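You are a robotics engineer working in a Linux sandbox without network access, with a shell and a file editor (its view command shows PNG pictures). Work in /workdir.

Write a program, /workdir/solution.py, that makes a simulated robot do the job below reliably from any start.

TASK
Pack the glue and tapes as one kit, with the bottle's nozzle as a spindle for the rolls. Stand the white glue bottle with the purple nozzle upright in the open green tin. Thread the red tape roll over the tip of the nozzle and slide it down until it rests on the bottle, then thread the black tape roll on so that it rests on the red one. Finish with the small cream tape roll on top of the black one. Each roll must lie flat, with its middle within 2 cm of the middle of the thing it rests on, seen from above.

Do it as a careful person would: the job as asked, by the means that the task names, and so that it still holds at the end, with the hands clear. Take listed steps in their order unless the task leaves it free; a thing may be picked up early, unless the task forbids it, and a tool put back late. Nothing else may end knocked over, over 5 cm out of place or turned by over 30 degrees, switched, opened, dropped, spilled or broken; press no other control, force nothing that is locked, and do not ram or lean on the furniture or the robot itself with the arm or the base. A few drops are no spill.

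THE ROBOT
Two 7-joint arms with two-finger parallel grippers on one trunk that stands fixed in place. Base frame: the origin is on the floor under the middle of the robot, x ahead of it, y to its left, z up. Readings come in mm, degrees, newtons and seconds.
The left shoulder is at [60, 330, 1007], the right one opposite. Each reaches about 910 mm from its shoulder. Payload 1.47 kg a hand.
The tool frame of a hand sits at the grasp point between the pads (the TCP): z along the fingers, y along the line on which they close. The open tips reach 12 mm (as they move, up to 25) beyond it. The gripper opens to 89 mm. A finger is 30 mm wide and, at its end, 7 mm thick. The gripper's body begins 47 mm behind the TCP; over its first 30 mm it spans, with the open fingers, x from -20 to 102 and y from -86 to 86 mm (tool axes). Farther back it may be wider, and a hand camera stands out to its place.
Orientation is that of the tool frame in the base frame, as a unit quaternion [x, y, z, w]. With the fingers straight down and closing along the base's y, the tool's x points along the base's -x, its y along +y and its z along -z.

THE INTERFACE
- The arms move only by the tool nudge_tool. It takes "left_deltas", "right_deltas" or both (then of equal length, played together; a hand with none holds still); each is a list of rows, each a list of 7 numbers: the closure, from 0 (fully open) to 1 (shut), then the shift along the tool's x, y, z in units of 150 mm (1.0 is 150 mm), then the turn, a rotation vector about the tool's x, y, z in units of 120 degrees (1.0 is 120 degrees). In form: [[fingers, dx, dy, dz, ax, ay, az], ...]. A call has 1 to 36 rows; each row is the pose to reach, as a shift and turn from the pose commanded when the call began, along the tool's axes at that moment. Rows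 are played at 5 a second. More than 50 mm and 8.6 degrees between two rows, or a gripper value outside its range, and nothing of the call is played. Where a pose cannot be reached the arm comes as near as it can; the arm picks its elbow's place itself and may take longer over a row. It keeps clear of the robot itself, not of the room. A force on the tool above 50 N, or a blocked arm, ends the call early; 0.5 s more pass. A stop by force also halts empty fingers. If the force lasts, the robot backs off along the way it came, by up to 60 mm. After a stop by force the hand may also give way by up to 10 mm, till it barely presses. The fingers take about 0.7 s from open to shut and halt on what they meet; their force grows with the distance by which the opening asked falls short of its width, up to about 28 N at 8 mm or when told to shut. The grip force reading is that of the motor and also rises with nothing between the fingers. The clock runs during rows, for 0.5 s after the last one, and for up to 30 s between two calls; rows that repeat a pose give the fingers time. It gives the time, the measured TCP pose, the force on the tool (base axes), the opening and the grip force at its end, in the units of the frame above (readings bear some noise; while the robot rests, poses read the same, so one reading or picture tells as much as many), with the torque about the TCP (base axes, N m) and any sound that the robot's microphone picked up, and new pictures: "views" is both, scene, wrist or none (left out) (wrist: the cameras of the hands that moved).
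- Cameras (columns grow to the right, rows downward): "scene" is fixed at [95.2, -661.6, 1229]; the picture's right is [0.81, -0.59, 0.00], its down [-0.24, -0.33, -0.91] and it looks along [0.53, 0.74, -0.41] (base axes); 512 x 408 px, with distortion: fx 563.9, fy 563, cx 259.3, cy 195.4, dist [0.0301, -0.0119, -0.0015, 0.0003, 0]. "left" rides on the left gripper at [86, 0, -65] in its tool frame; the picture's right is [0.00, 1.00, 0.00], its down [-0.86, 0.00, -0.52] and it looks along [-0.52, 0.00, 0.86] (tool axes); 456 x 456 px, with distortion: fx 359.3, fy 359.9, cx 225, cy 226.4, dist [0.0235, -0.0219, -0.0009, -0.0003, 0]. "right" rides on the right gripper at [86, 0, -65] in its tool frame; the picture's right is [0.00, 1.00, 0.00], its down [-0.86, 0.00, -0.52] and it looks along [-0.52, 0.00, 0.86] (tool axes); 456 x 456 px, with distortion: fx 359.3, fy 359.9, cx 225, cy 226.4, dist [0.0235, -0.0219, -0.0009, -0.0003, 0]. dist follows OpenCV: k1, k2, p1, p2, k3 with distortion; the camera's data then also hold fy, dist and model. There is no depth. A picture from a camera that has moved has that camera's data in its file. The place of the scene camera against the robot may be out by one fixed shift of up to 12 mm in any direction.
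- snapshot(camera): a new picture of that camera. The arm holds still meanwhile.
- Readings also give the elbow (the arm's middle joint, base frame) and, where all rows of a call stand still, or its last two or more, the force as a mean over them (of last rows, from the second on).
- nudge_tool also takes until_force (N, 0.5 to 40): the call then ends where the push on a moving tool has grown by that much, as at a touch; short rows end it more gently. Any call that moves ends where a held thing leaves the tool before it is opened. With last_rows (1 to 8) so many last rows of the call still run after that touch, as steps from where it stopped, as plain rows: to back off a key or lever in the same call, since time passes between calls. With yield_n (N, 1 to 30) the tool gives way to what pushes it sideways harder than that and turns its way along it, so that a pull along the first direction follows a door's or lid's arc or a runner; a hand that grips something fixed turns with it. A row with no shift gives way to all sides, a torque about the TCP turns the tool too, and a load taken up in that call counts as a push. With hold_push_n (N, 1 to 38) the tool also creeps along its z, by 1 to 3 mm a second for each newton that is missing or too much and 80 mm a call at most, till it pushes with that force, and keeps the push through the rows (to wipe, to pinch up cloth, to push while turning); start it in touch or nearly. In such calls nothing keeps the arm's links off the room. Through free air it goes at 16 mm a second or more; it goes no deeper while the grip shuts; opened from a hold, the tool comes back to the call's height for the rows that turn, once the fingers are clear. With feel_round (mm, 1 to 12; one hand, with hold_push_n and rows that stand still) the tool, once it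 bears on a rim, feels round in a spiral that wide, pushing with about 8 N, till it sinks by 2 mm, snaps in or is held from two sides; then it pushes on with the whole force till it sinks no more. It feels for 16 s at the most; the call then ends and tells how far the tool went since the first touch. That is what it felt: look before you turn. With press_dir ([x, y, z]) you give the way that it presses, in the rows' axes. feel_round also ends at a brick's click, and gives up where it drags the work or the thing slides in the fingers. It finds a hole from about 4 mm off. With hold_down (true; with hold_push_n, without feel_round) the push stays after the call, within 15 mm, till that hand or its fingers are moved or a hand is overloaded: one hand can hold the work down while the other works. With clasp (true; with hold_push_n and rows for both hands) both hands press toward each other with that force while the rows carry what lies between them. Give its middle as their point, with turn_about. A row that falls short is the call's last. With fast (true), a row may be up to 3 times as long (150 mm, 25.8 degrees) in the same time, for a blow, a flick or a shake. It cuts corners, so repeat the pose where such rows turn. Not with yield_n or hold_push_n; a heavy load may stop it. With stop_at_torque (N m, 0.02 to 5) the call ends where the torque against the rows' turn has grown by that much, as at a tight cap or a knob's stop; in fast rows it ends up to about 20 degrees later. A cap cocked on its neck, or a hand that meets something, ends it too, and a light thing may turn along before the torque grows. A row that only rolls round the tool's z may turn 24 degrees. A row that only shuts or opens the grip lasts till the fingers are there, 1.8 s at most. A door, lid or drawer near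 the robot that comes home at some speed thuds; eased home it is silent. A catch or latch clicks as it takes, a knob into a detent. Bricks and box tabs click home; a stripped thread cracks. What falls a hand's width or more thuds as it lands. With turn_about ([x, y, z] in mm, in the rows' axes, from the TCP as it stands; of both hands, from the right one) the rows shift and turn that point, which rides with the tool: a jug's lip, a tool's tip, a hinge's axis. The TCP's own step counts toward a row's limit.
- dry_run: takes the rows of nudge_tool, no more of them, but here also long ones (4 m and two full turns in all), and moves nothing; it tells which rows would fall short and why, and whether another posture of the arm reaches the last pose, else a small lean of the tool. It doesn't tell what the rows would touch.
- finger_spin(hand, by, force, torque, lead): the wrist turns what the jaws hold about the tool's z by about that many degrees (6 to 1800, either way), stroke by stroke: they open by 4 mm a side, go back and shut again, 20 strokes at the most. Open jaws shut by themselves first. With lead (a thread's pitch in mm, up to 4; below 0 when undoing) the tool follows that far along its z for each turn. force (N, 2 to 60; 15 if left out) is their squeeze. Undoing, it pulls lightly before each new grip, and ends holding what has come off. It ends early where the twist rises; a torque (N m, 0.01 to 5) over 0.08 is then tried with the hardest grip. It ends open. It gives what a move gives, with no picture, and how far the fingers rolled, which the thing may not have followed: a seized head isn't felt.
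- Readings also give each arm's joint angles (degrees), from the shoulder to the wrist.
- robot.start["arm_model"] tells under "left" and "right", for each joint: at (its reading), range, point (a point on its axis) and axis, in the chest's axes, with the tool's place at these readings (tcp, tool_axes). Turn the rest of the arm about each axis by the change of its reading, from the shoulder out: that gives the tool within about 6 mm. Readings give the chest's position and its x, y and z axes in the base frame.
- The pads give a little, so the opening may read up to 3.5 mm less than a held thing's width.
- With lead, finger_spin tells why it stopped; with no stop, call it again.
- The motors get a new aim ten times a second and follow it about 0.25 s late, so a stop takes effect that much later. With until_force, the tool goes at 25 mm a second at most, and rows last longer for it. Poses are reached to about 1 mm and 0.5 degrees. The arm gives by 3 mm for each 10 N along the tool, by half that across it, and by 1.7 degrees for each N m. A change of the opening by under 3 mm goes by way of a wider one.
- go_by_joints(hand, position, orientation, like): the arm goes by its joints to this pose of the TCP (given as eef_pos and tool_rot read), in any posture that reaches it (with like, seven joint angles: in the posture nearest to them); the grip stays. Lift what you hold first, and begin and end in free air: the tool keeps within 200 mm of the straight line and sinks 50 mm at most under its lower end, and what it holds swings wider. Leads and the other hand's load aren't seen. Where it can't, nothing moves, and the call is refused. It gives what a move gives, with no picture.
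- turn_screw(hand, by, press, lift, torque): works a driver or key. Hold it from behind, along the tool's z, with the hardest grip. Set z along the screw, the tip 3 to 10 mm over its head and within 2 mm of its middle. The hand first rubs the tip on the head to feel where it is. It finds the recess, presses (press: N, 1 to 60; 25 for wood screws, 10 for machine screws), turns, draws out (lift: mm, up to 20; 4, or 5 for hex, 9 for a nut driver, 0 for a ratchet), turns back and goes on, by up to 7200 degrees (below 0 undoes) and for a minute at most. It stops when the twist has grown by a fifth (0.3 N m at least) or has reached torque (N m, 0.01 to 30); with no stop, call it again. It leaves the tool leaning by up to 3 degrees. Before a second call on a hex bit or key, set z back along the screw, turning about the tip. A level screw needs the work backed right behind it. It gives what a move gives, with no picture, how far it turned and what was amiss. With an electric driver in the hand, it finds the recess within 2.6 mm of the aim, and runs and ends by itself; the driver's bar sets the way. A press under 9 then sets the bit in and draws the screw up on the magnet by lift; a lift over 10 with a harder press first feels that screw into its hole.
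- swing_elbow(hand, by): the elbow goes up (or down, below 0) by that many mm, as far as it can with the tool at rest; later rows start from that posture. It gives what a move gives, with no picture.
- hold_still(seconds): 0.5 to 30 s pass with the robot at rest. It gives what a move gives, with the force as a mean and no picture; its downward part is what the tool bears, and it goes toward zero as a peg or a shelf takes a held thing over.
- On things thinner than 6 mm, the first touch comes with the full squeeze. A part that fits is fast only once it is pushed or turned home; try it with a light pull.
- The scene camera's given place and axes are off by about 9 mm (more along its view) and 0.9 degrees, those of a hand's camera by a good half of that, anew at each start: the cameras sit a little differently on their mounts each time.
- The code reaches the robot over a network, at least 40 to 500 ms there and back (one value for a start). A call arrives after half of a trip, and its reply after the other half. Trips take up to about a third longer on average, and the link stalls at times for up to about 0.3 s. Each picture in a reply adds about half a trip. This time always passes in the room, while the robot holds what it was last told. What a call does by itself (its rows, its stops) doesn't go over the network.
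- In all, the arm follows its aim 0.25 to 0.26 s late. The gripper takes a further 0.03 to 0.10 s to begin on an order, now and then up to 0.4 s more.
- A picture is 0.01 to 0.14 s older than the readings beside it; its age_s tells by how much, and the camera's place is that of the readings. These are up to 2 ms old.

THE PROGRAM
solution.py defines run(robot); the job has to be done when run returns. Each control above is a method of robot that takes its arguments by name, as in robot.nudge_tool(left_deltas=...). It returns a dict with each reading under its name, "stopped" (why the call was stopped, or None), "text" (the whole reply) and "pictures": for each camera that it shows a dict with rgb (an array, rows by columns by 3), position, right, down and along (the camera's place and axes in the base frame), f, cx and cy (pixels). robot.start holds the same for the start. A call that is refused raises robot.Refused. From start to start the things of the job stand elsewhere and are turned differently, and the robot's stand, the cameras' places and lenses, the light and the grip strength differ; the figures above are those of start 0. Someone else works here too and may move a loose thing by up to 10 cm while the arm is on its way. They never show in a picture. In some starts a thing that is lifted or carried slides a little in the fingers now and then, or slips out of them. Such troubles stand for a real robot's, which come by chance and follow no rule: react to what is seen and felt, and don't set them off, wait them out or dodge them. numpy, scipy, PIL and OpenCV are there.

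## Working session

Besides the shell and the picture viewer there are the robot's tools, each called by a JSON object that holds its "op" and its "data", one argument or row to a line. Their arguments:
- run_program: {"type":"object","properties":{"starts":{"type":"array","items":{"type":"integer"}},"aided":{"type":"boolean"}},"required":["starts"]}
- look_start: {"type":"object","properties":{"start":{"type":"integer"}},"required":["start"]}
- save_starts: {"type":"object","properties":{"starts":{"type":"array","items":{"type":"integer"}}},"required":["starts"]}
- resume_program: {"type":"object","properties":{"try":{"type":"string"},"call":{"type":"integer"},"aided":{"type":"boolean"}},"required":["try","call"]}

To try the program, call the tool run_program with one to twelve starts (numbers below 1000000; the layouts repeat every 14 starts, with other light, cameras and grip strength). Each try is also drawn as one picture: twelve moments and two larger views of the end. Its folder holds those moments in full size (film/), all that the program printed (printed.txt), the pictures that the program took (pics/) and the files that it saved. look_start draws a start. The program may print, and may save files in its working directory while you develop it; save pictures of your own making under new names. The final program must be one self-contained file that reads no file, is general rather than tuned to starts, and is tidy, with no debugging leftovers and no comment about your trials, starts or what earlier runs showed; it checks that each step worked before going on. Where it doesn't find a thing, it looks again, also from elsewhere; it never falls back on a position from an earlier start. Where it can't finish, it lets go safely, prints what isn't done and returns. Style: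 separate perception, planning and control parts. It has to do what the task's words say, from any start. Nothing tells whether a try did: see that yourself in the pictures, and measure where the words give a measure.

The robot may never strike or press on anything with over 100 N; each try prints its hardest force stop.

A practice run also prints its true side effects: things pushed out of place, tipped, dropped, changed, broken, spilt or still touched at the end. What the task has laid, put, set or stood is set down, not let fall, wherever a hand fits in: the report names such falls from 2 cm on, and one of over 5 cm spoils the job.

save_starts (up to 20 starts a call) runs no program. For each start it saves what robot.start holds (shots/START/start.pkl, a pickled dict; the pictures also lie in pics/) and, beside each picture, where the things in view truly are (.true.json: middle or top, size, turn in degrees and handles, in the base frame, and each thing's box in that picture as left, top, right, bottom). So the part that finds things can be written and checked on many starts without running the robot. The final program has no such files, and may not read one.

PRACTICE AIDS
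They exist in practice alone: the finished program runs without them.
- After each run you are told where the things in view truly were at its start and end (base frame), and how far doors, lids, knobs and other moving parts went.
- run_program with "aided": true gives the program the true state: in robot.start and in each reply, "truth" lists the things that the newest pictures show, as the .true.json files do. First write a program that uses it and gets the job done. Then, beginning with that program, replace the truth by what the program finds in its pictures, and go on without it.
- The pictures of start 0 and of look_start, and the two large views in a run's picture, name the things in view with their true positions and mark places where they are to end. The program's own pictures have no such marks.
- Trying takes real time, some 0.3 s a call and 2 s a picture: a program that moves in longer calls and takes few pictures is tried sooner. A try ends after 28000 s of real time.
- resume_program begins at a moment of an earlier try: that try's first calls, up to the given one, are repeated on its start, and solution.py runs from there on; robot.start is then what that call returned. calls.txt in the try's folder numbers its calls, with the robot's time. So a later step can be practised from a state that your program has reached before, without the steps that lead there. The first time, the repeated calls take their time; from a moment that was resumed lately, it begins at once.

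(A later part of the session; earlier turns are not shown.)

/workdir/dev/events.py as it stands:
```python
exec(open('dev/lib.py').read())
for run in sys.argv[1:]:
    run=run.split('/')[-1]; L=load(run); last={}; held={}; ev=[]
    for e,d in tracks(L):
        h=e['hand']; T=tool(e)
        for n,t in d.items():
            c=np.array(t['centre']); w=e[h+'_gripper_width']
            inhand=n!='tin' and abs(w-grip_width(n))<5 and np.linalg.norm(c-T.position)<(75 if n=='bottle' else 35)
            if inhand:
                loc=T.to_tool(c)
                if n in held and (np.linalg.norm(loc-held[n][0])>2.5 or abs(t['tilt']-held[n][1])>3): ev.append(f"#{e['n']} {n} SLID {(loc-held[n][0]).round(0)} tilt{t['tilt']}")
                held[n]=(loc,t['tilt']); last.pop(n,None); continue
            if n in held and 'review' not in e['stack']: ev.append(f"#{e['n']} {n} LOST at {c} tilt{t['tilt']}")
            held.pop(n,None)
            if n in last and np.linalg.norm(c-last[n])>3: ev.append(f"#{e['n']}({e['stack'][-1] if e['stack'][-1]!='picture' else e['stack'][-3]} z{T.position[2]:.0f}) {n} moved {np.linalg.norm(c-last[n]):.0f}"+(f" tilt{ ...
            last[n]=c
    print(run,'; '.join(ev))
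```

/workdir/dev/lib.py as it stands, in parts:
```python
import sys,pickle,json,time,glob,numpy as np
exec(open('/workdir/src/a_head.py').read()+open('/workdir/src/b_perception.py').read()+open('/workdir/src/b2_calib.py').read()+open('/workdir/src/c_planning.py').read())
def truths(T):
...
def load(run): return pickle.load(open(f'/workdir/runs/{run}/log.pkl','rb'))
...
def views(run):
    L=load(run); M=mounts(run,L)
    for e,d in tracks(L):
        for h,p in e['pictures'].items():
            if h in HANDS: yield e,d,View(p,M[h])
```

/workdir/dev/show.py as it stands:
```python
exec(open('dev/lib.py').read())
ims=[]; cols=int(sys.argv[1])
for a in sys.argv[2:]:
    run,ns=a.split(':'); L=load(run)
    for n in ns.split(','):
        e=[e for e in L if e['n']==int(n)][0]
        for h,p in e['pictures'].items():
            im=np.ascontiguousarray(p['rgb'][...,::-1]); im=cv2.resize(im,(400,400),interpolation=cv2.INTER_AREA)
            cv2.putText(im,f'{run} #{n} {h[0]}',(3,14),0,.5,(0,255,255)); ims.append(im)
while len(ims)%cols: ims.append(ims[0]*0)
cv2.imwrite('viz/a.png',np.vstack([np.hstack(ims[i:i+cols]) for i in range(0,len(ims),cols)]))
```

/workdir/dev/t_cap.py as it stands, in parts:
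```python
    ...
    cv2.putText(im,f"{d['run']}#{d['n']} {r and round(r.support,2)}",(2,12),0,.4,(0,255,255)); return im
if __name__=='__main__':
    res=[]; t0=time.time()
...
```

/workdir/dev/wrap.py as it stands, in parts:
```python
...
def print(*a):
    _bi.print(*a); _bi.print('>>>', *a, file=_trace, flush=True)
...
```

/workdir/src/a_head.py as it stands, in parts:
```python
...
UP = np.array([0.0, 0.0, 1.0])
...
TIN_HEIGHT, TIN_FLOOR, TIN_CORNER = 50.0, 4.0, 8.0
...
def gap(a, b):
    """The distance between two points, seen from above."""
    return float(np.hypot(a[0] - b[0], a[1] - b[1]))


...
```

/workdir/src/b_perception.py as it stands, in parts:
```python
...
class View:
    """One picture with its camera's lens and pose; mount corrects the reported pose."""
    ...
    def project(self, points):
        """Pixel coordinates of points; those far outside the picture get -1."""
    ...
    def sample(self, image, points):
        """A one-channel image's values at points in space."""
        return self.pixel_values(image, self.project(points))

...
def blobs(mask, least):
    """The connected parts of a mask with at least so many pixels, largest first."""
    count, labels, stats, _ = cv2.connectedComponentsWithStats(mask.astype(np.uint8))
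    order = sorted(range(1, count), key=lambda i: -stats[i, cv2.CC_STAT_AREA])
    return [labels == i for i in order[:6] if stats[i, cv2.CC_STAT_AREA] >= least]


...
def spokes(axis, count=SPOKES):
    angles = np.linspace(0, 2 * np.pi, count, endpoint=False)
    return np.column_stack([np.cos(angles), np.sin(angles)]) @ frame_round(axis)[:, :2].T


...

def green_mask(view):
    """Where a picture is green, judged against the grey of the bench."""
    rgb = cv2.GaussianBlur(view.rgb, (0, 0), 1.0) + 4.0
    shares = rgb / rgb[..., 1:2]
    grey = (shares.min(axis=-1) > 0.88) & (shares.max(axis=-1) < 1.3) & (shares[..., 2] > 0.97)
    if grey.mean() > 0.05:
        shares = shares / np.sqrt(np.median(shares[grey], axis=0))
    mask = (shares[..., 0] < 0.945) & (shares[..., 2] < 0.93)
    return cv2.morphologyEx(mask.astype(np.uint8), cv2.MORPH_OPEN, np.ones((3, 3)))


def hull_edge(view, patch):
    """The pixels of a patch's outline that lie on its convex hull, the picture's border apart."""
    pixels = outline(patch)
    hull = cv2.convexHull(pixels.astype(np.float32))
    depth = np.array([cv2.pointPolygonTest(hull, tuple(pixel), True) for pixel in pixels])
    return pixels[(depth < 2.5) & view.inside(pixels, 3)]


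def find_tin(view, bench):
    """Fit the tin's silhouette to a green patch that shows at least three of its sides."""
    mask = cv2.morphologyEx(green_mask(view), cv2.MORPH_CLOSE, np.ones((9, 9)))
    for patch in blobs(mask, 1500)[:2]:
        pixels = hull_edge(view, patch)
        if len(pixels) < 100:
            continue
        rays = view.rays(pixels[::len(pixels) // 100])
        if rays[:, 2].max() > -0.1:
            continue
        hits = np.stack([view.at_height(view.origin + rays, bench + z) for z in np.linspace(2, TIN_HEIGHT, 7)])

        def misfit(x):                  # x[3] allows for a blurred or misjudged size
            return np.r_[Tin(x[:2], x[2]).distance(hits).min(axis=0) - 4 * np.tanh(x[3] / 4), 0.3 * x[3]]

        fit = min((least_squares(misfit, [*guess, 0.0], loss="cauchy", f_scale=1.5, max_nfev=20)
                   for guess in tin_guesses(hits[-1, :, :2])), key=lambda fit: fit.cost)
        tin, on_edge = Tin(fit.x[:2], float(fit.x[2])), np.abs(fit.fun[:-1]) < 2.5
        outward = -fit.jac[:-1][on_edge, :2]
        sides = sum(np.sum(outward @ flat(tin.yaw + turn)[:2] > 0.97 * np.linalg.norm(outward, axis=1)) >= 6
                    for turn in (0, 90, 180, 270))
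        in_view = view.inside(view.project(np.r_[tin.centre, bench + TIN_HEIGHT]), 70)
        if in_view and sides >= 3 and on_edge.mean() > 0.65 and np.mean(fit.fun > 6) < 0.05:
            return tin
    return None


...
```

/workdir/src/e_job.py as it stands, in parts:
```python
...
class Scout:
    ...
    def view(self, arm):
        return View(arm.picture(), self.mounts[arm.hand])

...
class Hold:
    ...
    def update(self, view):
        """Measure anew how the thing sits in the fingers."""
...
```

{"op": "run_program", "data": {
  "starts": [12,30,31,32,33,34,35,36,37,38,39,40],
  "aided": true
}}

```text
start 12: the program ran to its end; ended at 275 s after 96 calls; force stops 0; side effects: none; picture: runs/012_start12/film.png
truly, at the start (base frame, mm): glue bottle middle [819.0, -393.0, 820.0], turned -106.0 degrees; battery tin top [625.0, 189.0, 754.0], turned 113.0 degrees; insulating tape middle [838.0, 255.0, 759.0], turned 101.0 degrees; insulating tape middle [632.0, 410.0, 759.0], turned 15.0 degrees; paper tape roll middle [599.0, -56.0, 760.0], turned -124.0 degrees; battery tin middle [625.0, 189.0, 775.0], turned 113.0 degrees
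truly, at the end (base frame, mm): glue bottle middle [626.0, 189.0, 824.0], turned -59.0 degrees; insulating tape middle [626.0, 189.0, 845.0], turned 93.0 degrees; insulating tape middle [626.0, 189.0, 864.0], turned -6.0 degrees; paper tape roll middle [626.0, 189.0, 884.0], turned -108.0 degrees; battery tin middle [625.0, 189.0, 775.0], turned 113.0 degrees
truly, parts that move: transmitter power switch slides from 0 (shut) to 8 (open) mm: 0 at the start, 0 to 0 on the way, 0 at the end; bind button slides from 0 (shut) to 2 (open) mm: -0 at the start, -0 to -0 on the way, -0 at the end; front right motor turns from 0 (shut) to 360 (open) degrees: -0 at the start, -0 to -0 on the way, -0 at the end; yaw trim slider slides from -8 (shut) to 8 (open) mm: -0 at the start, -0 to -0 on the way, -0 at the end; roll trim slider slides from -8 (shut) to 8 (open) mm: -0 at the start, -0 to -0 on the way, -0 at the end; pitch stick turns from 0 (shut) to 24 (open) degrees: 0 at the start, 0 to 0 on the way, 0 at the end; sprung minus contact slides from 0 (shut) to 5 (open) mm: -0 at the start, -0 to -0 on the way, -0 at the end; kitchen scale tare button slides from 0 (shut) to 2 (open) mm: -0 at the start, -0 to -0 on the way, -0 at the end
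While laying the cream roll on the black one: it is no longer where it was.

start 30: the program ran to its end; ended at 275 s after 95 calls; force stops 0; side effects: none; picture: runs/012_start30/film.png
truly, at the start (base frame, mm): glue bottle middle [695.0, -245.0, 820.0], turned -152.0 degrees; battery tin top [582.0, 17.0, 754.0], turned -19.0 degrees; insulating tape middle [649.0, 161.0, 759.0], turned 13.0 degrees; insulating tape middle [542.0, 185.0, 759.0], turned 25.0 degrees; paper tape roll middle [534.0, -112.0, 760.0], turned -95.0 degrees; battery tin middle [582.0, 17.0, 775.0], turned -19.0 degrees
truly, at the end (base frame, mm): glue bottle middle [583.0, 17.0, 824.0], turned -124.0 degrees; battery tin top [582.0, 17.0, 754.0], turned -18.0 degrees; insulating tape middle [583.0, 17.0, 845.0], turned -7.0 degrees; insulating tape middle [585.0, 17.0, 864.0], turned 10.0 degrees; paper tape roll middle [585.0, 16.0, 884.0], turned -86.0 degrees
truly, parts that move: transmitter power switch slides from 0 (shut) to 8 (open) mm: 0 at the start, 0 to 0 on the way, 0 at the end; front right motor turns from 0 (shut) to 360 (open) degrees: -0 at the start, -0 to -0 on the way, -0 at the end; pitch stick turns from 0 (shut) to 24 (open) degrees: 0 at the start, 0 to 0 on the way, 0 at the end; yaw trim slider slides from -8 (shut) to 8 (open) mm: -0 at the start, -0 to -0 on the way, -0 at the end; pitch trim slider slides from -8 (shut) to 8 (open) mm: -0 at the start, -0 to -0 on the way, -0 at the end; sprung minus contact slides from 0 (shut) to 5 (open) mm: -0 at the start, -0 to -0 on the way, -0 at the end
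hold unseen cream

start 31: the program ran to its end; ended at 250 s after 98 calls; force stops 0; side effects: none; picture: runs/012_start31/film.png
truly, at the start (base frame, mm): glue bottle middle [688.0, -200.0, 820.0], turned -25.0 degrees; battery tin top [574.0, 137.0, 754.0], turned 73.0 degrees; insulating tape middle [725.0, 217.0, 759.0], turned -143.0 degrees; insulating tape middle [615.0, 481.0, 759.0], turned 59.0 degrees; paper tape roll middle [553.0, -222.0, 760.0], turned -76.0 degrees; battery tin middle [574.0, 137.0, 775.0], turned 73.0 degrees
truly, at the end (base frame, mm): glue bottle middle [574.0, 137.0, 824.0], turned 6.0 degrees; insulating tape middle [574.0, 136.0, 845.0], turned -154.0 degrees; insulating tape middle [576.0, 136.0, 864.0], turned 29.0 degrees; paper tape roll middle [575.0, 136.0, 884.0], turned -46.0 degrees; battery tin middle [574.0, 137.0, 775.0], turned 73.0 degrees
truly, parts that move: transmitter power switch slides from 0 (shut) to 8 (open) mm: 0 at the start, 0 to 0 on the way, 0 at the end; roll trim slider slides from -8 (shut) to 8 (open) mm: -0 at the start, -0 to -0 on the way, -0 at the end; pitch stick turns from 0 (shut) to 24 (open) degrees: 0 at the start, 0 to 0 on the way, 0 at the end; roll gimbal turns from 0 (shut) to 24 (open) degrees: -0 at the start, -0 to -0 on the way, -0 at the end; pitch trim slider slides from -8 (shut) to 8 (open) mm: -0 at the start, -0 to -0 on the way, -0 at the end; right channel knob turns from 0 (shut) to 270 (open) degrees: 0 at the start, 0 to 0 on the way, 0 at the end; front right motor turns from 0 (shut) to 360 (open) degrees: -0 at the start, -0 to -0 on the way, -0 at the end; bind button slides from 0 (shut) to 2 (open) mm: -0 at the start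, -0 to -0 on the way, -0 at the end

start 32: the program ran to its end; ended at 414 s after 153 calls; force stops 0; side effects: none; picture: runs/012_start32/film.png
truly, at the start (base frame, mm): glue bottle middle [715.0, -363.0, 820.0], turned -178.0 degrees; battery tin top [666.0, 21.0, 754.0], turned -124.0 degrees; insulating tape middle [671.0, 258.0, 759.0], turned 140.0 degrees; insulating tape middle [862.0, 298.0, 759.0], turned -89.0 degrees; paper tape roll middle [698.0, -278.0, 760.0], turned 83.0 degrees; battery tin middle [666.0, 21.0, 775.0], turned -124.0 degrees
truly, at the end (base frame, mm): glue bottle middle [665.0, 20.0, 824.0], turned -141.0 degrees; battery tin top [666.0, 21.0, 754.0], turned -125.0 degrees; insulating tape middle [665.0, 20.0, 845.0], turned 130.0 degrees; insulating tape middle [666.0, 19.0, 864.0], turned -107.0 degrees; paper tape roll middle [665.0, 20.0, 884.0], turned 108.0 degrees
truly, parts that move: transmitter power switch slides from 0 (shut) to 8 (open) mm: 0 at the start, 0 to 0 on the way, 0 at the end; bind button slides from 0 (shut) to 2 (open) mm: -0 at the start, -0 to -0 on the way, -0 at the end; roll trim slider slides from -8 (shut) to 8 (open) mm: -0 at the start, -0 to -0 on the way, -0 at the end; pitch stick turns from 0 (shut) to 24 (open) degrees: 0 at the start, 0 to 0 on the way, 0 at the end; roll gimbal turns from 0 (shut) to 24 (open) degrees: -0 at the start, -0 to -0 on the way, -0 at the end; pitch trim slider slides from -8 (shut) to 8 (open) mm: -0 at the start, -0 to -0 on the way, -0 at the end; right channel knob turns from 0 (shut) to 270 (open) degrees: 0 at the start, 0 to 0 on the way, 0 at the end; yaw trim slider slides from -8 (shut) to 8 (open) mm: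 -0 at the start, -0 to -0 on the way, -0 at the end
While standing the glue bottle in the tin: the bottle one is not between the fingers.
While standing the glue bottle in the tin: the right hand did not arrive (stopped in row 5 (right hand): the held thing left the tool; the commanded pose is now the measured one).
While standing the glue bottle in the tin: the bottle one is not between the fingers.
hold changed bottle [ 0.  -0.5 -5.2] 0.3 0.97
hold changed black [-0.1 -0.7 -2.9] 1.3 1.0

start 33: the program ran to its end; ended at 324 s after 112 calls; force stops 0; side effects: none; picture: runs/012_start33/film.png
truly, at the start (base frame, mm): glue bottle middle [640.0, -120.0, 820.0], turned 93.0 degrees; battery tin top [645.0, 33.0, 754.0], turned 15.0 degrees; insulating tape middle [788.0, 250.0, 759.0], turned 110.0 degrees; insulating tape middle [613.0, 321.0, 759.0], turned -153.0 degrees; paper tape roll middle [725.0, -306.0, 760.0], turned -112.0 degrees; battery tin middle [645.0, 33.0, 775.0], turned 15.0 degrees
truly, at the end (base frame, mm): glue bottle middle [645.0, 32.0, 824.0], turned 106.0 degrees; insulating tape middle [645.0, 32.0, 845.0], turned 81.0 degrees; insulating tape middle [645.0, 30.0, 864.0], turned 177.0 degrees; paper tape roll middle [645.0, 30.0, 884.0], turned -82.0 degrees
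truly, parts that move: transmitter power switch slides from 0 (shut) to 8 (open) mm: 0 at the start, 0 to 0 on the way, 0 at the end; roll trim slider slides from -8 (shut) to 8 (open) mm: -0 at the start, -0 to -0 on the way, -0 at the end; front right motor turns from 0 (shut) to 360 (open) degrees: -0 at the start, -0 to -0 on the way, -0 at the end; front left motor turns from 0 (shut) to 360 (open) degrees: 0 at the start, 0 to 0 on the way, 0 at the end; antenna turns from 0 (shut) to 90 (open) degrees: 0 at the start, 0 to 0 on the way, 0 at the end; kitchen scale tare button slides from 0 (shut) to 2 (open) mm: -0 at the start, -0 to -0 on the way, -0 at the end; sprung minus contact slides from 0 (shut) to 5 (open) mm: -0 at the start, -0 to -0 on the way, -0 at the end; test button slides from 0 (shut) to 3 (open) mm: -0 at the start, -0 to -0 on the way, -0 at the end
While standing the glue bottle in the tin: the right hand did not arrive (stopped in row 5 (right hand): the held thing left the tool; the commanded pose is now the measured one).

start 34: the program ran to its end; ended at 294 s after 119 calls; force stops 0; side effects: none; picture: runs/012_start34/film.png
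truly, at the start (base frame, mm): glue bottle middle [803.0, -406.0, 820.0], turned 103.0 degrees; battery tin top [720.0, 20.0, 754.0], turned -90.0 degrees; insulating tape middle [596.0, 106.0, 759.0], turned -110.0 degrees; insulating tape middle [858.0, 306.0, 759.0], turned 62.0 degrees; paper tape roll middle [570.0, -190.0, 760.0], turned 6.0 degrees
truly, at the end (base frame, mm): glue bottle middle [721.0, 19.0, 824.0], turned 140.0 degrees; battery tin top [720.0, 20.0, 754.0], turned -90.0 degrees; insulating tape middle [721.0, 19.0, 845.0], turned -118.0 degrees; insulating tape middle [720.0, 20.0, 864.0], turned 42.0 degrees; paper tape roll middle [719.0, 20.0, 884.0], turned 19.0 degrees
truly, parts that move: transmitter power switch slides from 0 (shut) to 8 (open) mm: 0 at the start, 0 to 0 on the way, 0 at the end; pitch stick turns from 0 (shut) to 24 (open) degrees: 0 at the start, 0 to 0 on the way, 0 at the end; kitchen scale tare button slides from 0 (shut) to 2 (open) mm: -0 at the start, -0 to -0 on the way, -0 at the end; antenna turns from 0 (shut) to 90 (open) degrees: 0 at the start, 0 to 0 on the way, 0 at the end; front right motor turns from 0 (shut) to 360 (open) degrees: -0 at the start, -0 to -0 on the way, -0 at the end; front left motor turns from 0 (shut) to 360 (open) degrees: 0 at the start, 0 to 0 on the way, 0 at the end; bind button slides from 0 (shut) to 2 (open) mm: -0 at the start, -0 to -0 on the way, -0 at the end; roll trim slider slides from -8 (shut) to 8 (open) mm: -0 at the start, -0 to -0 on the way, -0 at the end
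hold changed black [-0.2  0.7 -6.4] 1.0 1.0
While laying the cream roll on the black one: it is no longer where it was.

start 35: the program ran to its end; ended at 275 s after 94 calls; force stops 0; side effects: none; picture: runs/012_start35/film.png
truly, at the start (base frame, mm): glue bottle middle [706.0, -168.0, 820.0], turned 56.0 degrees; battery tin top [685.0, 24.0, 754.0], turned 130.0 degrees; insulating tape middle [605.0, 352.0, 759.0], turned -69.0 degrees; insulating tape middle [719.0, 455.0, 759.0], turned 11.0 degrees; paper tape roll middle [673.0, -317.0, 760.0], turned 163.0 degrees; battery tin middle [685.0, 24.0, 775.0], turned 130.0 degrees
truly, at the end (base frame, mm): glue bottle middle [685.0, 24.0, 824.0], turned 72.0 degrees; battery tin top [685.0, 24.0, 754.0], turned 130.0 degrees; insulating tape middle [686.0, 23.0, 845.0], turned -98.0 degrees; insulating tape middle [686.0, 24.0, 864.0], turned -26.0 degrees; paper tape roll middle [687.0, 24.0, 884.0], turned -168.0 degrees
truly, parts that move: transmitter power switch slides from 0 (shut) to 8 (open) mm: 0 at the start, 0 to 0 on the way, 0 at the end; roll trim slider slides from -8 (shut) to 8 (open) mm: -0 at the start, -0 to -0 on the way, -0 at the end; pitch stick turns from 0 (shut) to 24 (open) degrees: 0 at the start, 0 to 0 on the way, 0 at the end; roll gimbal turns from 0 (shut) to 24 (open) degrees: -0 at the start, -0 to -0 on the way, -0 at the end; sprung minus contact slides from 0 (shut) to 5 (open) mm: -0 at the start, -0 to -0 on the way, -0 at the end

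start 36: the program ran to its end; ended at 273 s after 100 calls; force stops 0; side effects: none; picture: runs/012_start36/film.png
truly, at the start (base frame, mm): glue bottle middle [608.0, -388.0, 820.0], turned 176.0 degrees; battery tin top [532.0, -96.0, 754.0], turned -178.0 degrees; insulating tape middle [495.0, 66.0, 759.0], turned 18.0 degrees; insulating tape middle [642.0, 119.0, 759.0], turned -129.0 degrees; paper tape roll middle [582.0, -308.0, 760.0], turned -130.0 degrees; battery tin middle [532.0, -96.0, 775.0], turned -178.0 degrees; data cable middle [776.0, -112.0, 753.0]; usb plug middle [823.0, -62.0, 754.0], turned 17.0 degrees; transmitter power switch middle [846.0, 189.0, 810.0], slid to 0.0 (shut 0.0, open 8.0); round data plug middle [842.0, 132.0, 771.0], turned -14.0 degrees
truly, at the end (base frame, mm): glue bottle middle [532.0, -96.0, 824.0], turned -151.0 degrees; insulating tape middle [532.0, -96.0, 845.0], turned 6.0 degrees; insulating tape middle [533.0, -96.0, 864.0], turned -151.0 degrees; paper tape roll middle [534.0, -98.0, 884.0], turned -108.0 degrees; battery tin middle [532.0, -96.0, 775.0], turned -178.0 degrees
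truly, parts that move: transmitter power switch slides from 0 (shut) to 8 (open) mm: 0 at the start, 0 to 0 on the way, 0 at the end; roll trim slider slides from -8 (shut) to 8 (open) mm: -0 at the start, -0 to -0 on the way, -0 at the end; pitch stick turns from 0 (shut) to 24 (open) degrees: 0 at the start, 0 to 0 on the way, 0 at the end; pitch trim slider slides from -8 (shut) to 8 (open) mm: -0 at the start, -0 to -0 on the way, -0 at the end; roll gimbal turns from 0 (shut) to 24 (open) degrees: -0 at the start, -0 to -0 on the way, -0 at the end; right channel knob turns from 0 (shut) to 270 (open) degrees: 0 at the start, 0 to 0 on the way, 0 at the end; antenna turns from 0 (shut) to 90 (open) degrees: 0 at the start, 0 to 0 on the way, 0 at the end; bind button slides from 0 (shut) to 2 (open) mm: -0 at the start, -0 to -0 on the way, -0 at the end

start 37: the program ran to its end; ended at 401 s after 172 calls; force stops 0; side effects: none; picture: runs/012_start37/film.png
truly, at the start (base frame, mm): glue bottle middle [626.0, -53.0, 820.0], turned 173.0 degrees; battery tin top [713.0, 91.0, 754.0], turned 90.0 degrees; insulating tape middle [648.0, 357.0, 759.0], turned 65.0 degrees; insulating tape middle [615.0, 246.0, 759.0], turned -137.0 degrees; paper tape roll middle [653.0, -151.0, 760.0], turned -136.0 degrees; battery tin middle [713.0, 91.0, 775.0], turned 90.0 degrees
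truly, at the end (base frame, mm): glue bottle middle [711.0, 89.0, 824.0], turned -174.0 degrees; battery tin top [713.0, 91.0, 754.0], turned 90.0 degrees; insulating tape middle [711.0, 89.0, 844.0], turned 42.0 degrees; insulating tape middle [711.0, 89.0, 863.0], turned -153.0 degrees; paper tape roll middle [709.0, 90.0, 883.0], turned -120.0 degrees
truly, parts that move: front left motor turns from 0 (shut) to 360 (open) degrees: 0 at the start, 0 to 0 on the way, 0 at the end; front right motor turns from 0 (shut) to 360 (open) degrees: -0 at the start, -0 to -0 on the way, -0 at the end; pitch stick turns from 0 (shut) to 24 (open) degrees: 0 at the start, 0 to 0 on the way, 0 at the end; right channel knob turns from 0 (shut) to 270 (open) degrees: 0 at the start, 0 to 0 on the way, 0 at the end; throttle stick turns from -24 (shut) to 24 (open) degrees: -24 at the start, -24 to -24 on the way, -24 at the end; antenna turns from 0 (shut) to 90 (open) degrees: 0 at the start, 0 to 0 on the way, 0 at the end; left channel knob turns from 0 (shut) to 270 (open) degrees: 0 at the start, 0 to 0 on the way, 0 at the end
hold changed bottle [ 0.2 -0.1 -5.8] 1.1 0.97
While standing the glue bottle in the tin: the place for it is not to be seen.
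hold changed bottle [-0.1 -0.  -4.5] 0.3 0.88
hold changed bottle [ 0.  -0.2 -3.9] 0.3 0.93
While standing the glue bottle in the tin: the place for it is not to be seen.
hold changed bottle [ 0.2 -0.6 -4.2] 0.6 0.92
While standing the glue bottle in the tin: the place for it is not to be seen.
hold changed bottle [-0.2  0.8 -4.9] 0.5 0.97
hold changed bottle [-0.1  0.5 -4.2] 0.5 0.92
hold changed bottle [ 0.2 -0.3 -4.5] 0.9 0.96
hold changed cream [1.2 0.6 2.9] 0.4 1.0

start 38: the program ran to its end; ended at 282 s after 109 calls; force stops 0; side effects: none; picture: runs/012_start38/film.png
truly, at the start (base frame, mm): glue bottle middle [827.0, -253.0, 820.0], turned -6.0 degrees; battery tin top [674.0, 28.0, 754.0], turned 116.0 degrees; insulating tape middle [720.0, 222.0, 759.0], turned 12.0 degrees; insulating tape middle [723.0, 428.0, 759.0], turned -92.0 degrees; paper tape roll middle [759.0, -270.0, 760.0], turned -166.0 degrees; battery tin middle [674.0, 28.0, 775.0], turned 116.0 degrees
truly, at the end (base frame, mm): glue bottle middle [674.0, 29.0, 824.0], turned 19.0 degrees; battery tin top [674.0, 28.0, 754.0], turned 116.0 degrees; insulating tape middle [674.0, 29.0, 845.0], turned -8.0 degrees; insulating tape middle [674.0, 28.0, 864.0], turned -137.0 degrees; paper tape roll middle [674.0, 27.0, 884.0], turned -147.0 degrees
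truly, parts that move: transmitter power switch slides from 0 (shut) to 8 (open) mm: 0 at the start, 0 to 0 on the way, 0 at the end; bind button slides from 0 (shut) to 2 (open) mm: -0 at the start, -0 to -0 on the way, -0 at the end; sprung minus contact slides from 0 (shut) to 5 (open) mm: -0 at the start, -0 to -0 on the way, -0 at the end
While threading the black roll onto the red one: the black one is not between the fingers.

start 39: the program ran to its end; ended at 257 s after 94 calls; force stops 0; side effects: none; picture: runs/012_start39/film.png
truly, at the start (base frame, mm): glue bottle middle [668.0, -79.0, 820.0], turned -65.0 degrees; battery tin top [525.0, 64.0, 754.0], turned 20.0 degrees; insulating tape middle [580.0, 314.0, 759.0], turned 139.0 degrees; insulating tape middle [640.0, 454.0, 759.0], turned -107.0 degrees; paper tape roll middle [594.0, -70.0, 760.0], turned 28.0 degrees; battery tin middle [525.0, 64.0, 775.0], turned 20.0 degrees; kitchen scale tare button middle [818.0, -536.0, 769.0], slid to -0.0 (shut 0.0, open 2.0)
truly, at the end (base frame, mm): glue bottle middle [526.0, 64.0, 824.0], turned -47.0 degrees; insulating tape middle [526.0, 64.0, 844.0], turned 110.0 degrees; insulating tape middle [526.0, 62.0, 863.0], turned -148.0 degrees; paper tape roll middle [527.0, 62.0, 883.0], turned 41.0 degrees
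truly, parts that move: kitchen scale tare button slides from 0 (shut) to 2 (open) mm: -0 at the start, -0 to -0 on the way, -0 at the end; transmitter power switch slides from 0 (shut) to 8 (open) mm: 0 at the start, 0 to 0 on the way, 0 at the end; roll trim slider slides from -8 (shut) to 8 (open) mm: -0 at the start, -0 to -0 on the way, -0 at the end; pitch stick turns from 0 (shut) to 24 (open) degrees: 0 at the start, 0 to 0 on the way, 0 at the end; roll gimbal turns from 0 (shut) to 24 (open) degrees: -0 at the start, -0 to -0 on the way, -0 at the end; front right motor turns from 0 (shut) to 360 (open) degrees: -0 at the start, -0 to -0 on the way, -0 at the end; yaw trim slider slides from -8 (shut) to 8 (open) mm: -0 at the start, -0 to -0 on the way, -0 at the end; right channel knob turns from 0 (shut) to 270 (open) degrees: 0 at the start, 0 to 0 on the way, 0 at the end

start 40: the program ran to its end; ended at 324 s after 115 calls; force stops 0; side effects: none; picture: runs/012_start40/film.png
truly, at the start (base frame, mm): glue bottle middle [819.0, -393.0, 820.0], turned -106.0 degrees; battery tin top [625.0, 189.0, 754.0], turned 113.0 degrees; insulating tape middle [838.0, 255.0, 759.0], turned 101.0 degrees; insulating tape middle [632.0, 410.0, 759.0], turned 16.0 degrees; paper tape roll middle [599.0, -56.0, 760.0], turned -124.0 degrees; battery tin middle [625.0, 189.0, 775.0], turned 113.0 degrees
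truly, at the end (base frame, mm): glue bottle middle [628.0, 188.0, 824.0], turned -55.0 degrees; battery tin top [625.0, 189.0, 754.0], turned 113.0 degrees; insulating tape middle [628.0, 188.0, 845.0], turned 91.0 degrees; insulating tape middle [629.0, 187.0, 864.0], turned -2.0 degrees; paper tape roll middle [628.0, 187.0, 884.0], turned -102.0 degrees; battery tin middle [625.0, 189.0, 775.0], turned 113.0 degrees
truly, parts that move: transmitter power switch slides from 0 (shut) to 8 (open) mm: 0 at the start, 0 to 0 on the way, 0 at the end; throttle stick turns from -24 (shut) to 24 (open) degrees: -24 at the start, -24 to -24 on the way, -24 at the end; pitch stick turns from 0 (shut) to 24 (open) degrees: 0 at the start, 0 to 0 on the way, 0 at the end; right channel knob turns from 0 (shut) to 270 (open) degrees: 0 at the start, 0 to 0 on the way, 0 at the end; left channel knob turns from 0 (shut) to 270 (open) degrees: 0 at the start, 0 to 0 on the way, 0 at the end; antenna turns from 0 (shut) to 90 (open) degrees: 0 at the start, 0 to 0 on the way, 0 at the end; sprung minus contact slides from 0 (shut) to 5 (open) mm: -0 at the start, -0 to -0 on the way, -0 at the end; kitchen scale tare button slides from 0 (shut) to 2 (open) mm: -0 at the start, -0 to -0 on the way, -0 at the end
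While standing the glue bottle in the tin: the bottle one is not between the fingers.
While threading the red roll onto the bottle: the left hand did not arrive (stopped in row 5 (left hand): the held thing left the tool; the commanded pose is now the measured one).
hold changed red [-2.   0.3 -3.7] 2.4 1.0
```

```bash
cd /workdir; python dev/events.py runs/012_*; for s in 32 33 38 40; do echo == $s; grep -B5 -A1 "left the tool;\|not between" runs/012_start$s/trace.txt | grep -v "^--" | cut -c1-150 | grep -v "^      T" | grep -v ">>>" ; done; grep -n "aim" runs/012_start37/trace.txt | head -12
```

```text
012_start12 
012_start30 
012_start31 #56(approach z776) black moved 93
012_start32 #64 bottle LOST at [ 694. -193.  820.] tilt0; #80 bottle SLID [-2.  0.  4.] tilt1; #94(approach z777) red moved 87; #126 black SLID [-3.  1. -1.] tilt2
012_start33 #34(pick z942) bottle moved 3
012_start34 #46(approach z787) red moved 72
012_start35 
012_start36 
012_start37 #36 bottle SLID [-3.  0.  5.] tilt1; #55 bottle LOST at [626. -53. 820.] tilt0; #60 bottle SLID [-1. -0.  4.] tilt0; #62 bottle SLID [-2.  0.  3.] tilt1; #65 bottle SLID [-2. -0.  3.] tilt0; #73 bottle LOST at [626. -54. 820.] tilt0; #78 bottle SLID [-2.  0.  3.] tilt1; #83 bottle SLID [-2.  0.  5.] tilt0; #87 bottle LOST at [626. -54. 820.] tilt0; #107 bottle SLID [-1. -0.  3.] tilt1; #109 bottle SLID [-3.  0.  4.] tilt1
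012_start38 #69 black LOST at [717. 403. 759.] tilt0
012_start39 
012_start40 #27 bottle LOST at [717. -89. 820.] tilt0; #57(pick z848) red moved 8; #73 red SLID [-2.  0.  2.] tilt3
== 32
#31 pick/approach r t124.9 [710, -362, 872] w52.2 Fz-1.0 pic
#32 <module>/pick/set_opening r t128.0 [710, -362, 872] w28.9 Fz0.6
#33 pick r t129.8 [710, -362, 942] w0.0 Fz1.4 pic
#34 <module>/let_go/set_opening r t131.4 [710, -362, 942] w52.3 Fz0.9
#45 pick/approach r t152.1 [707, -363, 932] w51.9 Fz-0.3 pic
#46 pick/approach r t157.8 [708, -363, 872] w52.6 Fz0.7 pic
#47 <module>/pick/set_opening r t162.2 [708, -364, 872] w29.2 Fz1.1
#48 pick r t164.5 [707, -363, 942] w0.0 Fz-0.2 STOP stopped in row 5 (right hand): the held thing left the tool; the comma pic
#49 <module>/let_go/set_opening r t166.1 [707, -363, 942] w52.1 Fz0.1
#61 pick/approach r t192.5 [707, -363, 872] w52.0 Fz0.1 pic
#62 <module>/pick/set_opening r t195.8 [707, -363, 872] w29.2 Fz0.6
#63 pick r t197.7 [707, -364, 941] w29.2 Fz-1.0 pic
#64 stand/aim/carry r t201.4 [670, -44, 941] w0.0 Fz-0.2 STOP stopped in row 13 (right hand): the held thing left the tool; the comm pic
#65 <module>/let_go/set_opening r t203.0 [673, -48, 942] w52.0 Fz0.0
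== 33
#30 watch/view/picture r t117.1 [638, -116, 1001] w52.1 Fz-0.4 pic
#31 pick/approach r t125.6 [635, -120, 932] w52.1 Fz-0.3 pic
#32 pick/approach r t132.3 [632, -122, 872] w52.1 Fz0.1 pic
#33 <module>/pick/set_opening r t137.3 [633, -122, 873] w29.4 Fz-0.2
#34 pick r t139.6 [633, -123, 942] w0.1 Fz-0.6 STOP stopped in row 5 (right hand): the held thing left the tool; the comma pic
#35 <module>/let_go/set_opening r t141.2 [632, -123, 942] w51.6 Fz0.1
== 38
#67 pick l t197.1 [719, 427, 847] w60.7 Fz0.2 pic
#68 aim/carry/rise l t198.6 [719, 428, 938] w60.7 Fz-0.4
#69 thread/aim/carry l t200.8 [682, 280, 940] w0.0 Fz0.8 STOP stopped in row 8 (left hand): the held thing left the tool; the comman heard:thud pic
#70 <module>/let_go/set_opening l t202.3 [682, 286, 940] w82.8 Fz-0.4
== 40
#25 <module>/pick/set_opening r t118.1 [813, -391, 872] w29.2 Fz-0.1
#26 pick r t119.8 [812, -392, 941] w29.2 Fz-1.2 pic
#27 stand/aim/carry r t125.0 [660, 63, 942] w0.0 Fz0.1 STOP stopped in row 19 (right hand): the held thing left the tool; the comm pic
#28 <module>/let_go/set_opening r t126.4 [663, 58, 942] w51.1 Fz0.3
#54 pick/approach l t187.6 [835, 258, 837] w82.9 Fz-0.7 pic
#55 pick/approach l t193.0 [836, 256, 777] w82.9 Fz-0.1 pic
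#56 <module>/pick/set_opening l t196.4 [836, 256, 777] w59.8 Fz0.2
#57 pick l t198.8 [836, 258, 848] w0.0 Fz-0.5 STOP stopped in row 5 (left hand): the held thing left the tool; the comman pic
#58 <module>/let_go/set_opening l t200.4 [836, 258, 848] w83.3 Fz0.5
41:#34 stand/aim/carry r t122.7 [701, 95, 940] w29.2 Fz-1.9 pic
43:#35 aim/carry/rise r t124.4 [700, 94, 1033] w28.8 Fz-1.0
45:#36 stand/aim/carry r t125.4 [668, 75, 1033] w28.8 Fz-0.7 pic
48:#37 aim/carry/rise r t126.8 [669, 73, 1057] w28.8 Fz-1.3
50:#38 stand/aim/carry r t128.2 [591, 24, 1058] w28.8 Fz-0.8 pic
52:#39 stand/aim/carry r t130.5 [704, 85, 947] w28.8 Fz-0.4 pic
54:#40 aim/carry/rise r t132.4 [704, 84, 1039] w28.8 Fz-1.3
56:#41 stand/aim/carry r t133.6 [670, 64, 1038] w28.8 Fz-1.2 pic
58:#42 stand/aim/carry r t136.5 [492, 93, 946] w28.8 Fz-1.2 pic
60:#43 aim/carry/rise r t138.5 [491, 93, 1039] w28.8 Fz-0.9
62:#44 stand/aim/carry r t139.6 [464, 66, 1039] w28.8 Fz-0.9 pic
64:#45 aim/carry/rise r t140.8 [463, 65, 1058] w28.8 Fz0.0
```

```bash
cd /workdir; python dev/show.py 4 012_start37:34,36,38,39,41,42,44,46; sed -n 40,75p runs/012_start37/trace.txt | grep -v "^      T" | cut -c1-100 | tail -12
```

```text
#40 aim/carry/rise r t132.4 [704, 84, 1039] w28.8 Fz-1.3
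#41 stand/aim/carry r t133.6 [670, 64, 1038] w28.8 Fz-1.2 pic
#42 stand/aim/carry r t136.5 [492, 93, 946] w28.8 Fz-1.2 pic
#43 aim/carry/rise r t138.5 [491, 93, 1039] w28.8 Fz-0.9
#44 stand/aim/carry r t139.6 [464, 66, 1039] w28.8 Fz-0.9 pic
#45 aim/carry/rise r t140.8 [463, 65, 1058] w28.8 Fz0.0
#46 stand/aim/carry r t142.2 [397, 1, 1060] w28.8 Fz-1.6 pic
>>> While standing the glue bottle in the tin: the place for it is not to be seen.
#47 let_go/put_aside/carry r t145.1 [619, -55, 948] w28.8 Fz-1.3 pic
#48 let_go/put_aside/lower r t148.2 [619, -56, 893] w28.8 Fz-1.4
#49 let_go/put_aside/lower r t150.7 [620, -56, 879] w28.8 Fz0.5 STOP stopped in row 9 (right hand): 
#50 put_aside/release/set_opening r t152.6 [620, -56, 879] w50.5 Fz-0.8
```

View /workdir/viz/a.png

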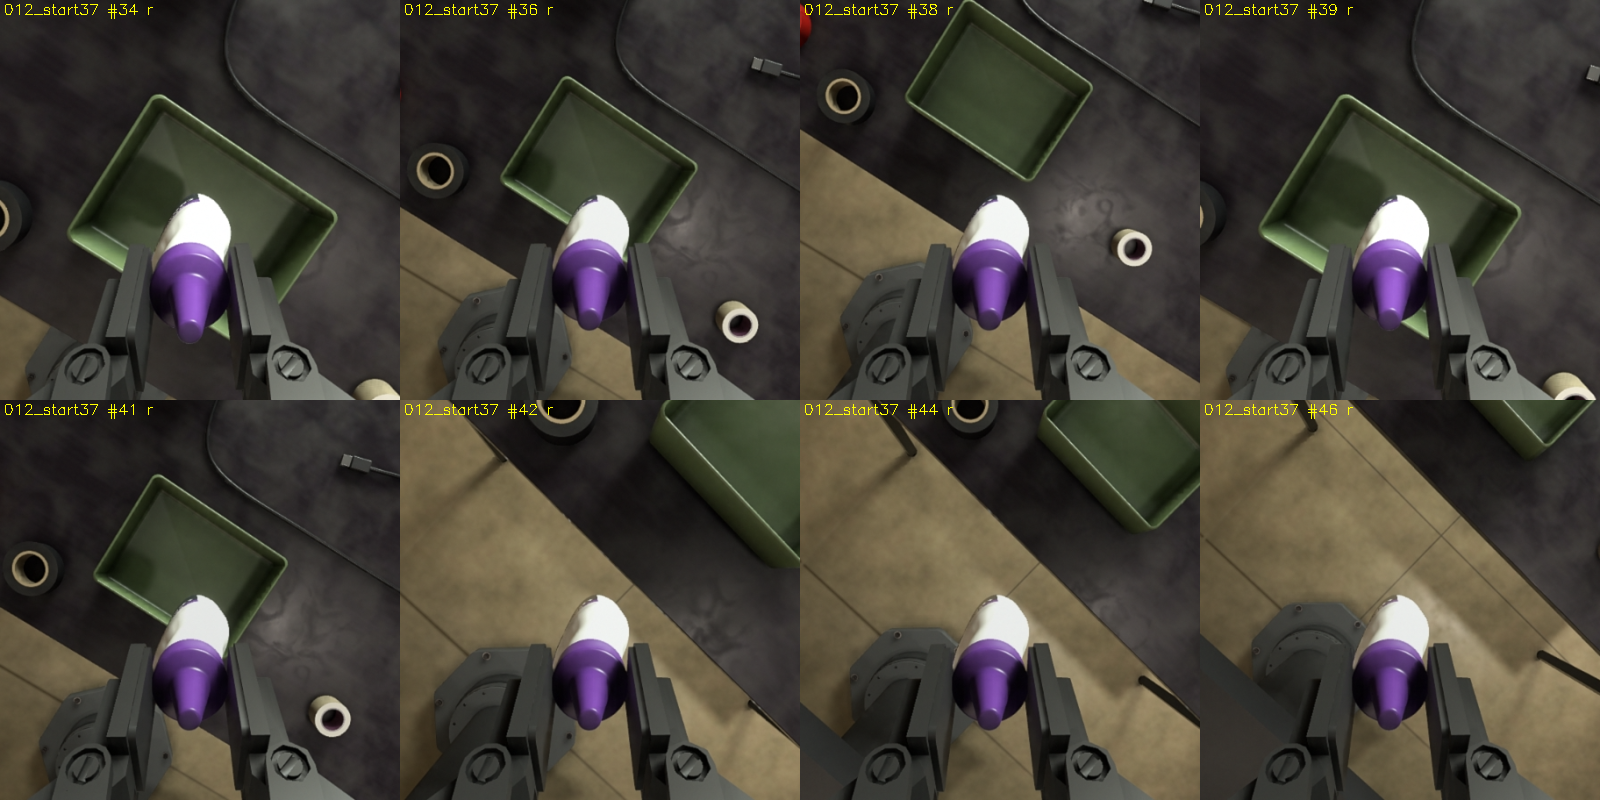

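```bash
cd /workdir; cat dev/t_tin.py; cat > dev/mktin.py <<'E'
exec(open('dev/lib.py').read())
out=[]
for run in sys.argv[2:]:
    run=run.split('/')[-1]; tin=None; V=list(views(run))
    tin=next(d['tin'] for e,d,v in V if 'tin' in d); k=0
    for e,d,v in V:
        if e['n']>130: break
        k+=1
        if not ('stand' in e['stack'] or k%4==0 or e['n']<5): continue
        v.rgb=v.rgb.astype(np.uint8)
        out.append(dict(run=run,n=e['n'],t=tin,view=v.__dict__,stack=e['stack']))
pickle.dump(out,open(sys.argv[1],'wb')); print(len(out))
E
python dev/mktin.py dev/tin.pkl runs/009_* runs/010_* runs/011_* runs/012_*
cat > dev/t_g.py <<'E'
exec(open('dev/lib.py').read())
ims=[]
for e,d,v in views('012_start37'):
    if e['n'] in (34,36,41):
        m=green_mask(v); im=v.rgb[...,::-1].astype(np.uint8).copy(); im[m>0]//=2; im[m>0,2]+=100; ims.append(im); print(find_tin(v,750),v.rgb[400,20],v.rgb[200,200],v.rgb[20,20])
cv2.imwrite('viz/a.png',np.hstack(ims))
E
python dev/t_g.py
```

```text
exec(open('dev/lib.py').read())
for run in sys.argv[1:]:
    i=int(run.split('start')[1]); tr={**start_truth(i),**run_truth(run)}; t=tr['tin']; out=run+':'; t0=time.time(); n=0
    for k,(e,h,p) in enumerate(pics(run)):
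        if h=='scene': continue
        v=View(p); r=find_tin(v,750); n+=1
        vis=v.inside(v.project(np.r_[t['centre'][:2],800]),25)
        if r: out+=f" {gap(r.centre,t['centre']):.0f}/{(r.yaw-t['yaw']+90)%180-90:.0f}"
        else: out+=f' MISS{k}' if vis else ' -'
    print(out,f'{(time.time()-t0)/n:.2f}s')
630
None [100.  88.  62.] [53. 60. 42.] [43. 42. 38.]
None [94. 81. 57.] [66. 73. 54.] [32. 28. 29.]
Tin(centre=array([499.17572791,  98.48180148]), yaw=30.034362680735004) [88. 75. 53.] [63. 70. 51.] [27. 23. 24.]
```

View /workdir/viz/a.png

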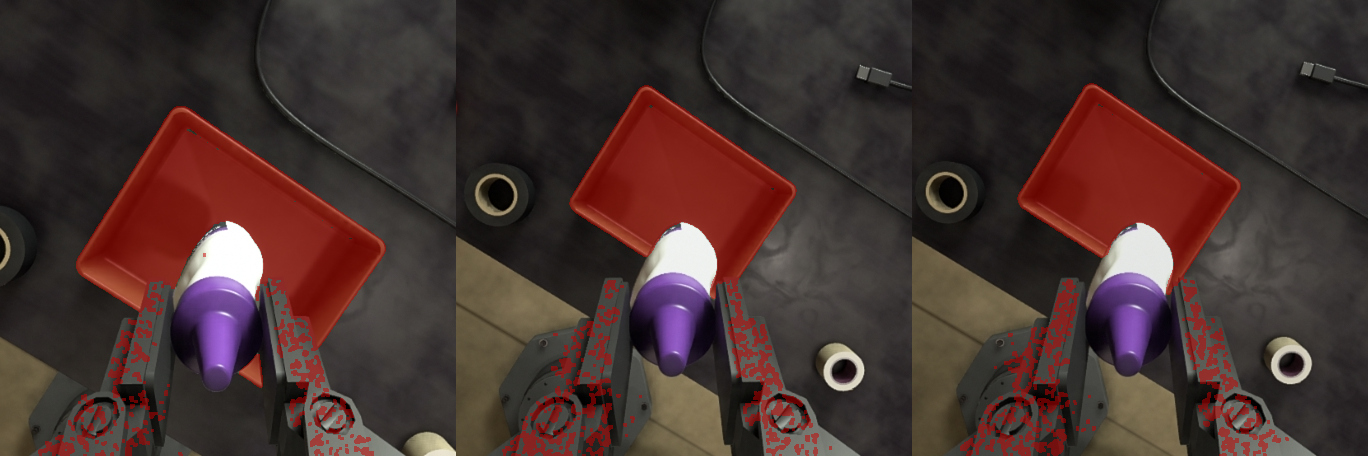

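```bash
cd /workdir; cat > dev/t_tin.py <<'E'
exec(open('dev/lib.py').read())
np.set_printoptions(precision=1,suppress=True,linewidth=200)
D=pickle.load(open('dev/tin.pkl','rb'))
def mk(d):
    v=View.__new__(View); v.__dict__.update(d['view']); v.rgb=v.rgb.astype(np.float32); return v
if __name__=='__main__':
  err=[];miss=[];bad=[];ims=[];t0=time.time()
  for d in D:
    v=mk(d); r=find_tin(v,750); t=d['t']; vis=v.inside(v.project(np.r_[t['centre'][:2],800]),110)
    if r:
        err.append(gap(r.centre,t['centre']))
        if err[-1]>5: bad.append((d,round(err[-1])))
    elif vis: miss.append((d,'miss'))
  print(time.time()-t0,len(err),np.percentile(err,[50,90,99,100]),'miss',len(miss),'bad',len(bad)); print([(d['run'],d['n'],e) for d,e in bad]); print([(d['run'][4:],d['n'],d['stack'][-2]) for d,e in miss])
  for d,e in (bad+miss)[:18]:
    v=mk(d); m=green_mask(v); im=v.rgb[...,::-1].astype(np.uint8).copy(); im[m>0]//=2; im[m>0,2]+=100; im=cv2.resize(im,(270,270),interpolation=cv2.INTER_AREA); cv2.putText(im,f"{d['run']}#{d['n']} {e}",(2,12),0,.4,(0,255,255)); ims.append(im)
  while len(ims)%6: ims.append(ims[0]*0)
  cv2.imwrite('viz/a.png',np.vstack([np.hstack(ims[i:i+6]) for i in range(0,len(ims),6)]))
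E
python dev/t_tin.py; python - <<'E'
s=open('/workdir/src/b_perception.py').read()
a=s.index('def green_mask(view):'); b=s.index('def hull_edge(')
s=s[:a]+'''def green_mask(view):
    """Where a picture is green, judged against the grey of the bench and its own fullest green."""
    rgb = cv2.GaussianBlur(view.rgb, (0, 0), 1.0) + 4.0
    shares = rgb / rgb[..., 1:2]
    grey = (shares.min(axis=-1) > 0.88) & (shares.max(axis=-1) < 1.3) & (shares[..., 2] > 0.97)
    if grey.mean() > 0.05:
        shares = shares / np.sqrt(np.median(shares[grey], axis=0))
    lack_of_red, lack_of_blue = 1 - shares[..., 0], 1 - shares[..., 2]
    full = (lack_of_red > 0.07) & (lack_of_blue > 0.14)
    least = max(0.07, 0.42 * np.median(lack_of_blue[full])) if full.sum() > 500 else 0.14
    mask = (lack_of_red > 0.055) & (lack_of_blue > least)
    return cv2.morphologyEx(mask.astype(np.uint8), cv2.MORPH_OPEN, np.ones((3, 3)))


'''+s[b:]
s=s.replace('''    mask = cv2.morphologyEx(green_mask(view), cv2.MORPH_CLOSE, np.ones((9, 9)))
    for patch in blobs(mask, 1500)[:2]:''','''    green = green_mask(view)
    for patch in blobs(cv2.morphologyEx(green, cv2.MORPH_CLOSE, np.ones((9, 9))), 1500)[:2]:''')
s=s.replace('''        in_view = view.inside(view.project(np.r_[tin.centre, bench + TIN_HEIGHT]), 70)
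        if in_view and sides''','''        middle = np.r_[tin.centre, bench + TIN_HEIGHT]
        inside = view.sample(green.astype(np.float32), middle + np.array([30, 45, 60])[:, None, None] * spokes(UP, 24))
        if view.inside(view.project(middle), 70) and np.mean(inside > 0.5) > 0.4 and sides''')
open('/workdir/src/b_perception.py','w').write(s)
E
python dev/t_tin.py
```

```text
165.6401822566986 199 [  1.    2.    3.9 214. ] miss 6 bad 1
[('012_start37', 41, 214)]
[('start37', 34, 'aim'), ('start37', 36, 'aim'), ('start37', 39, 'aim'), ('start37', 107, 'aim'), ('start37', 109, 'aim'), ('start37', 112, 'aim')]
147.47682762145996 191 [0.9 2.  3.7 4.1] miss 16 bad 0
[]
[('start1', 90, 'view'), ('start2', 102, 'view'), ('start11', 85, 'aim'), ('start17', 92, 'aim'), ('start21', 98, 'thread'), ('start22', 105, 'aim'), ('start24', 78, 'thread'), ('start24', 96, 'thread'), ('start26', 103, 'thread'), ('start27', 64, 'thread'), ('start28', 79, 'aim'), ('start28', 97, 'aim'), ('start12', 89, 'thread'), ('start32', 128, 'thread'), ('start33', 72, 'thread'), ('start34', 87, 'thread')]
```

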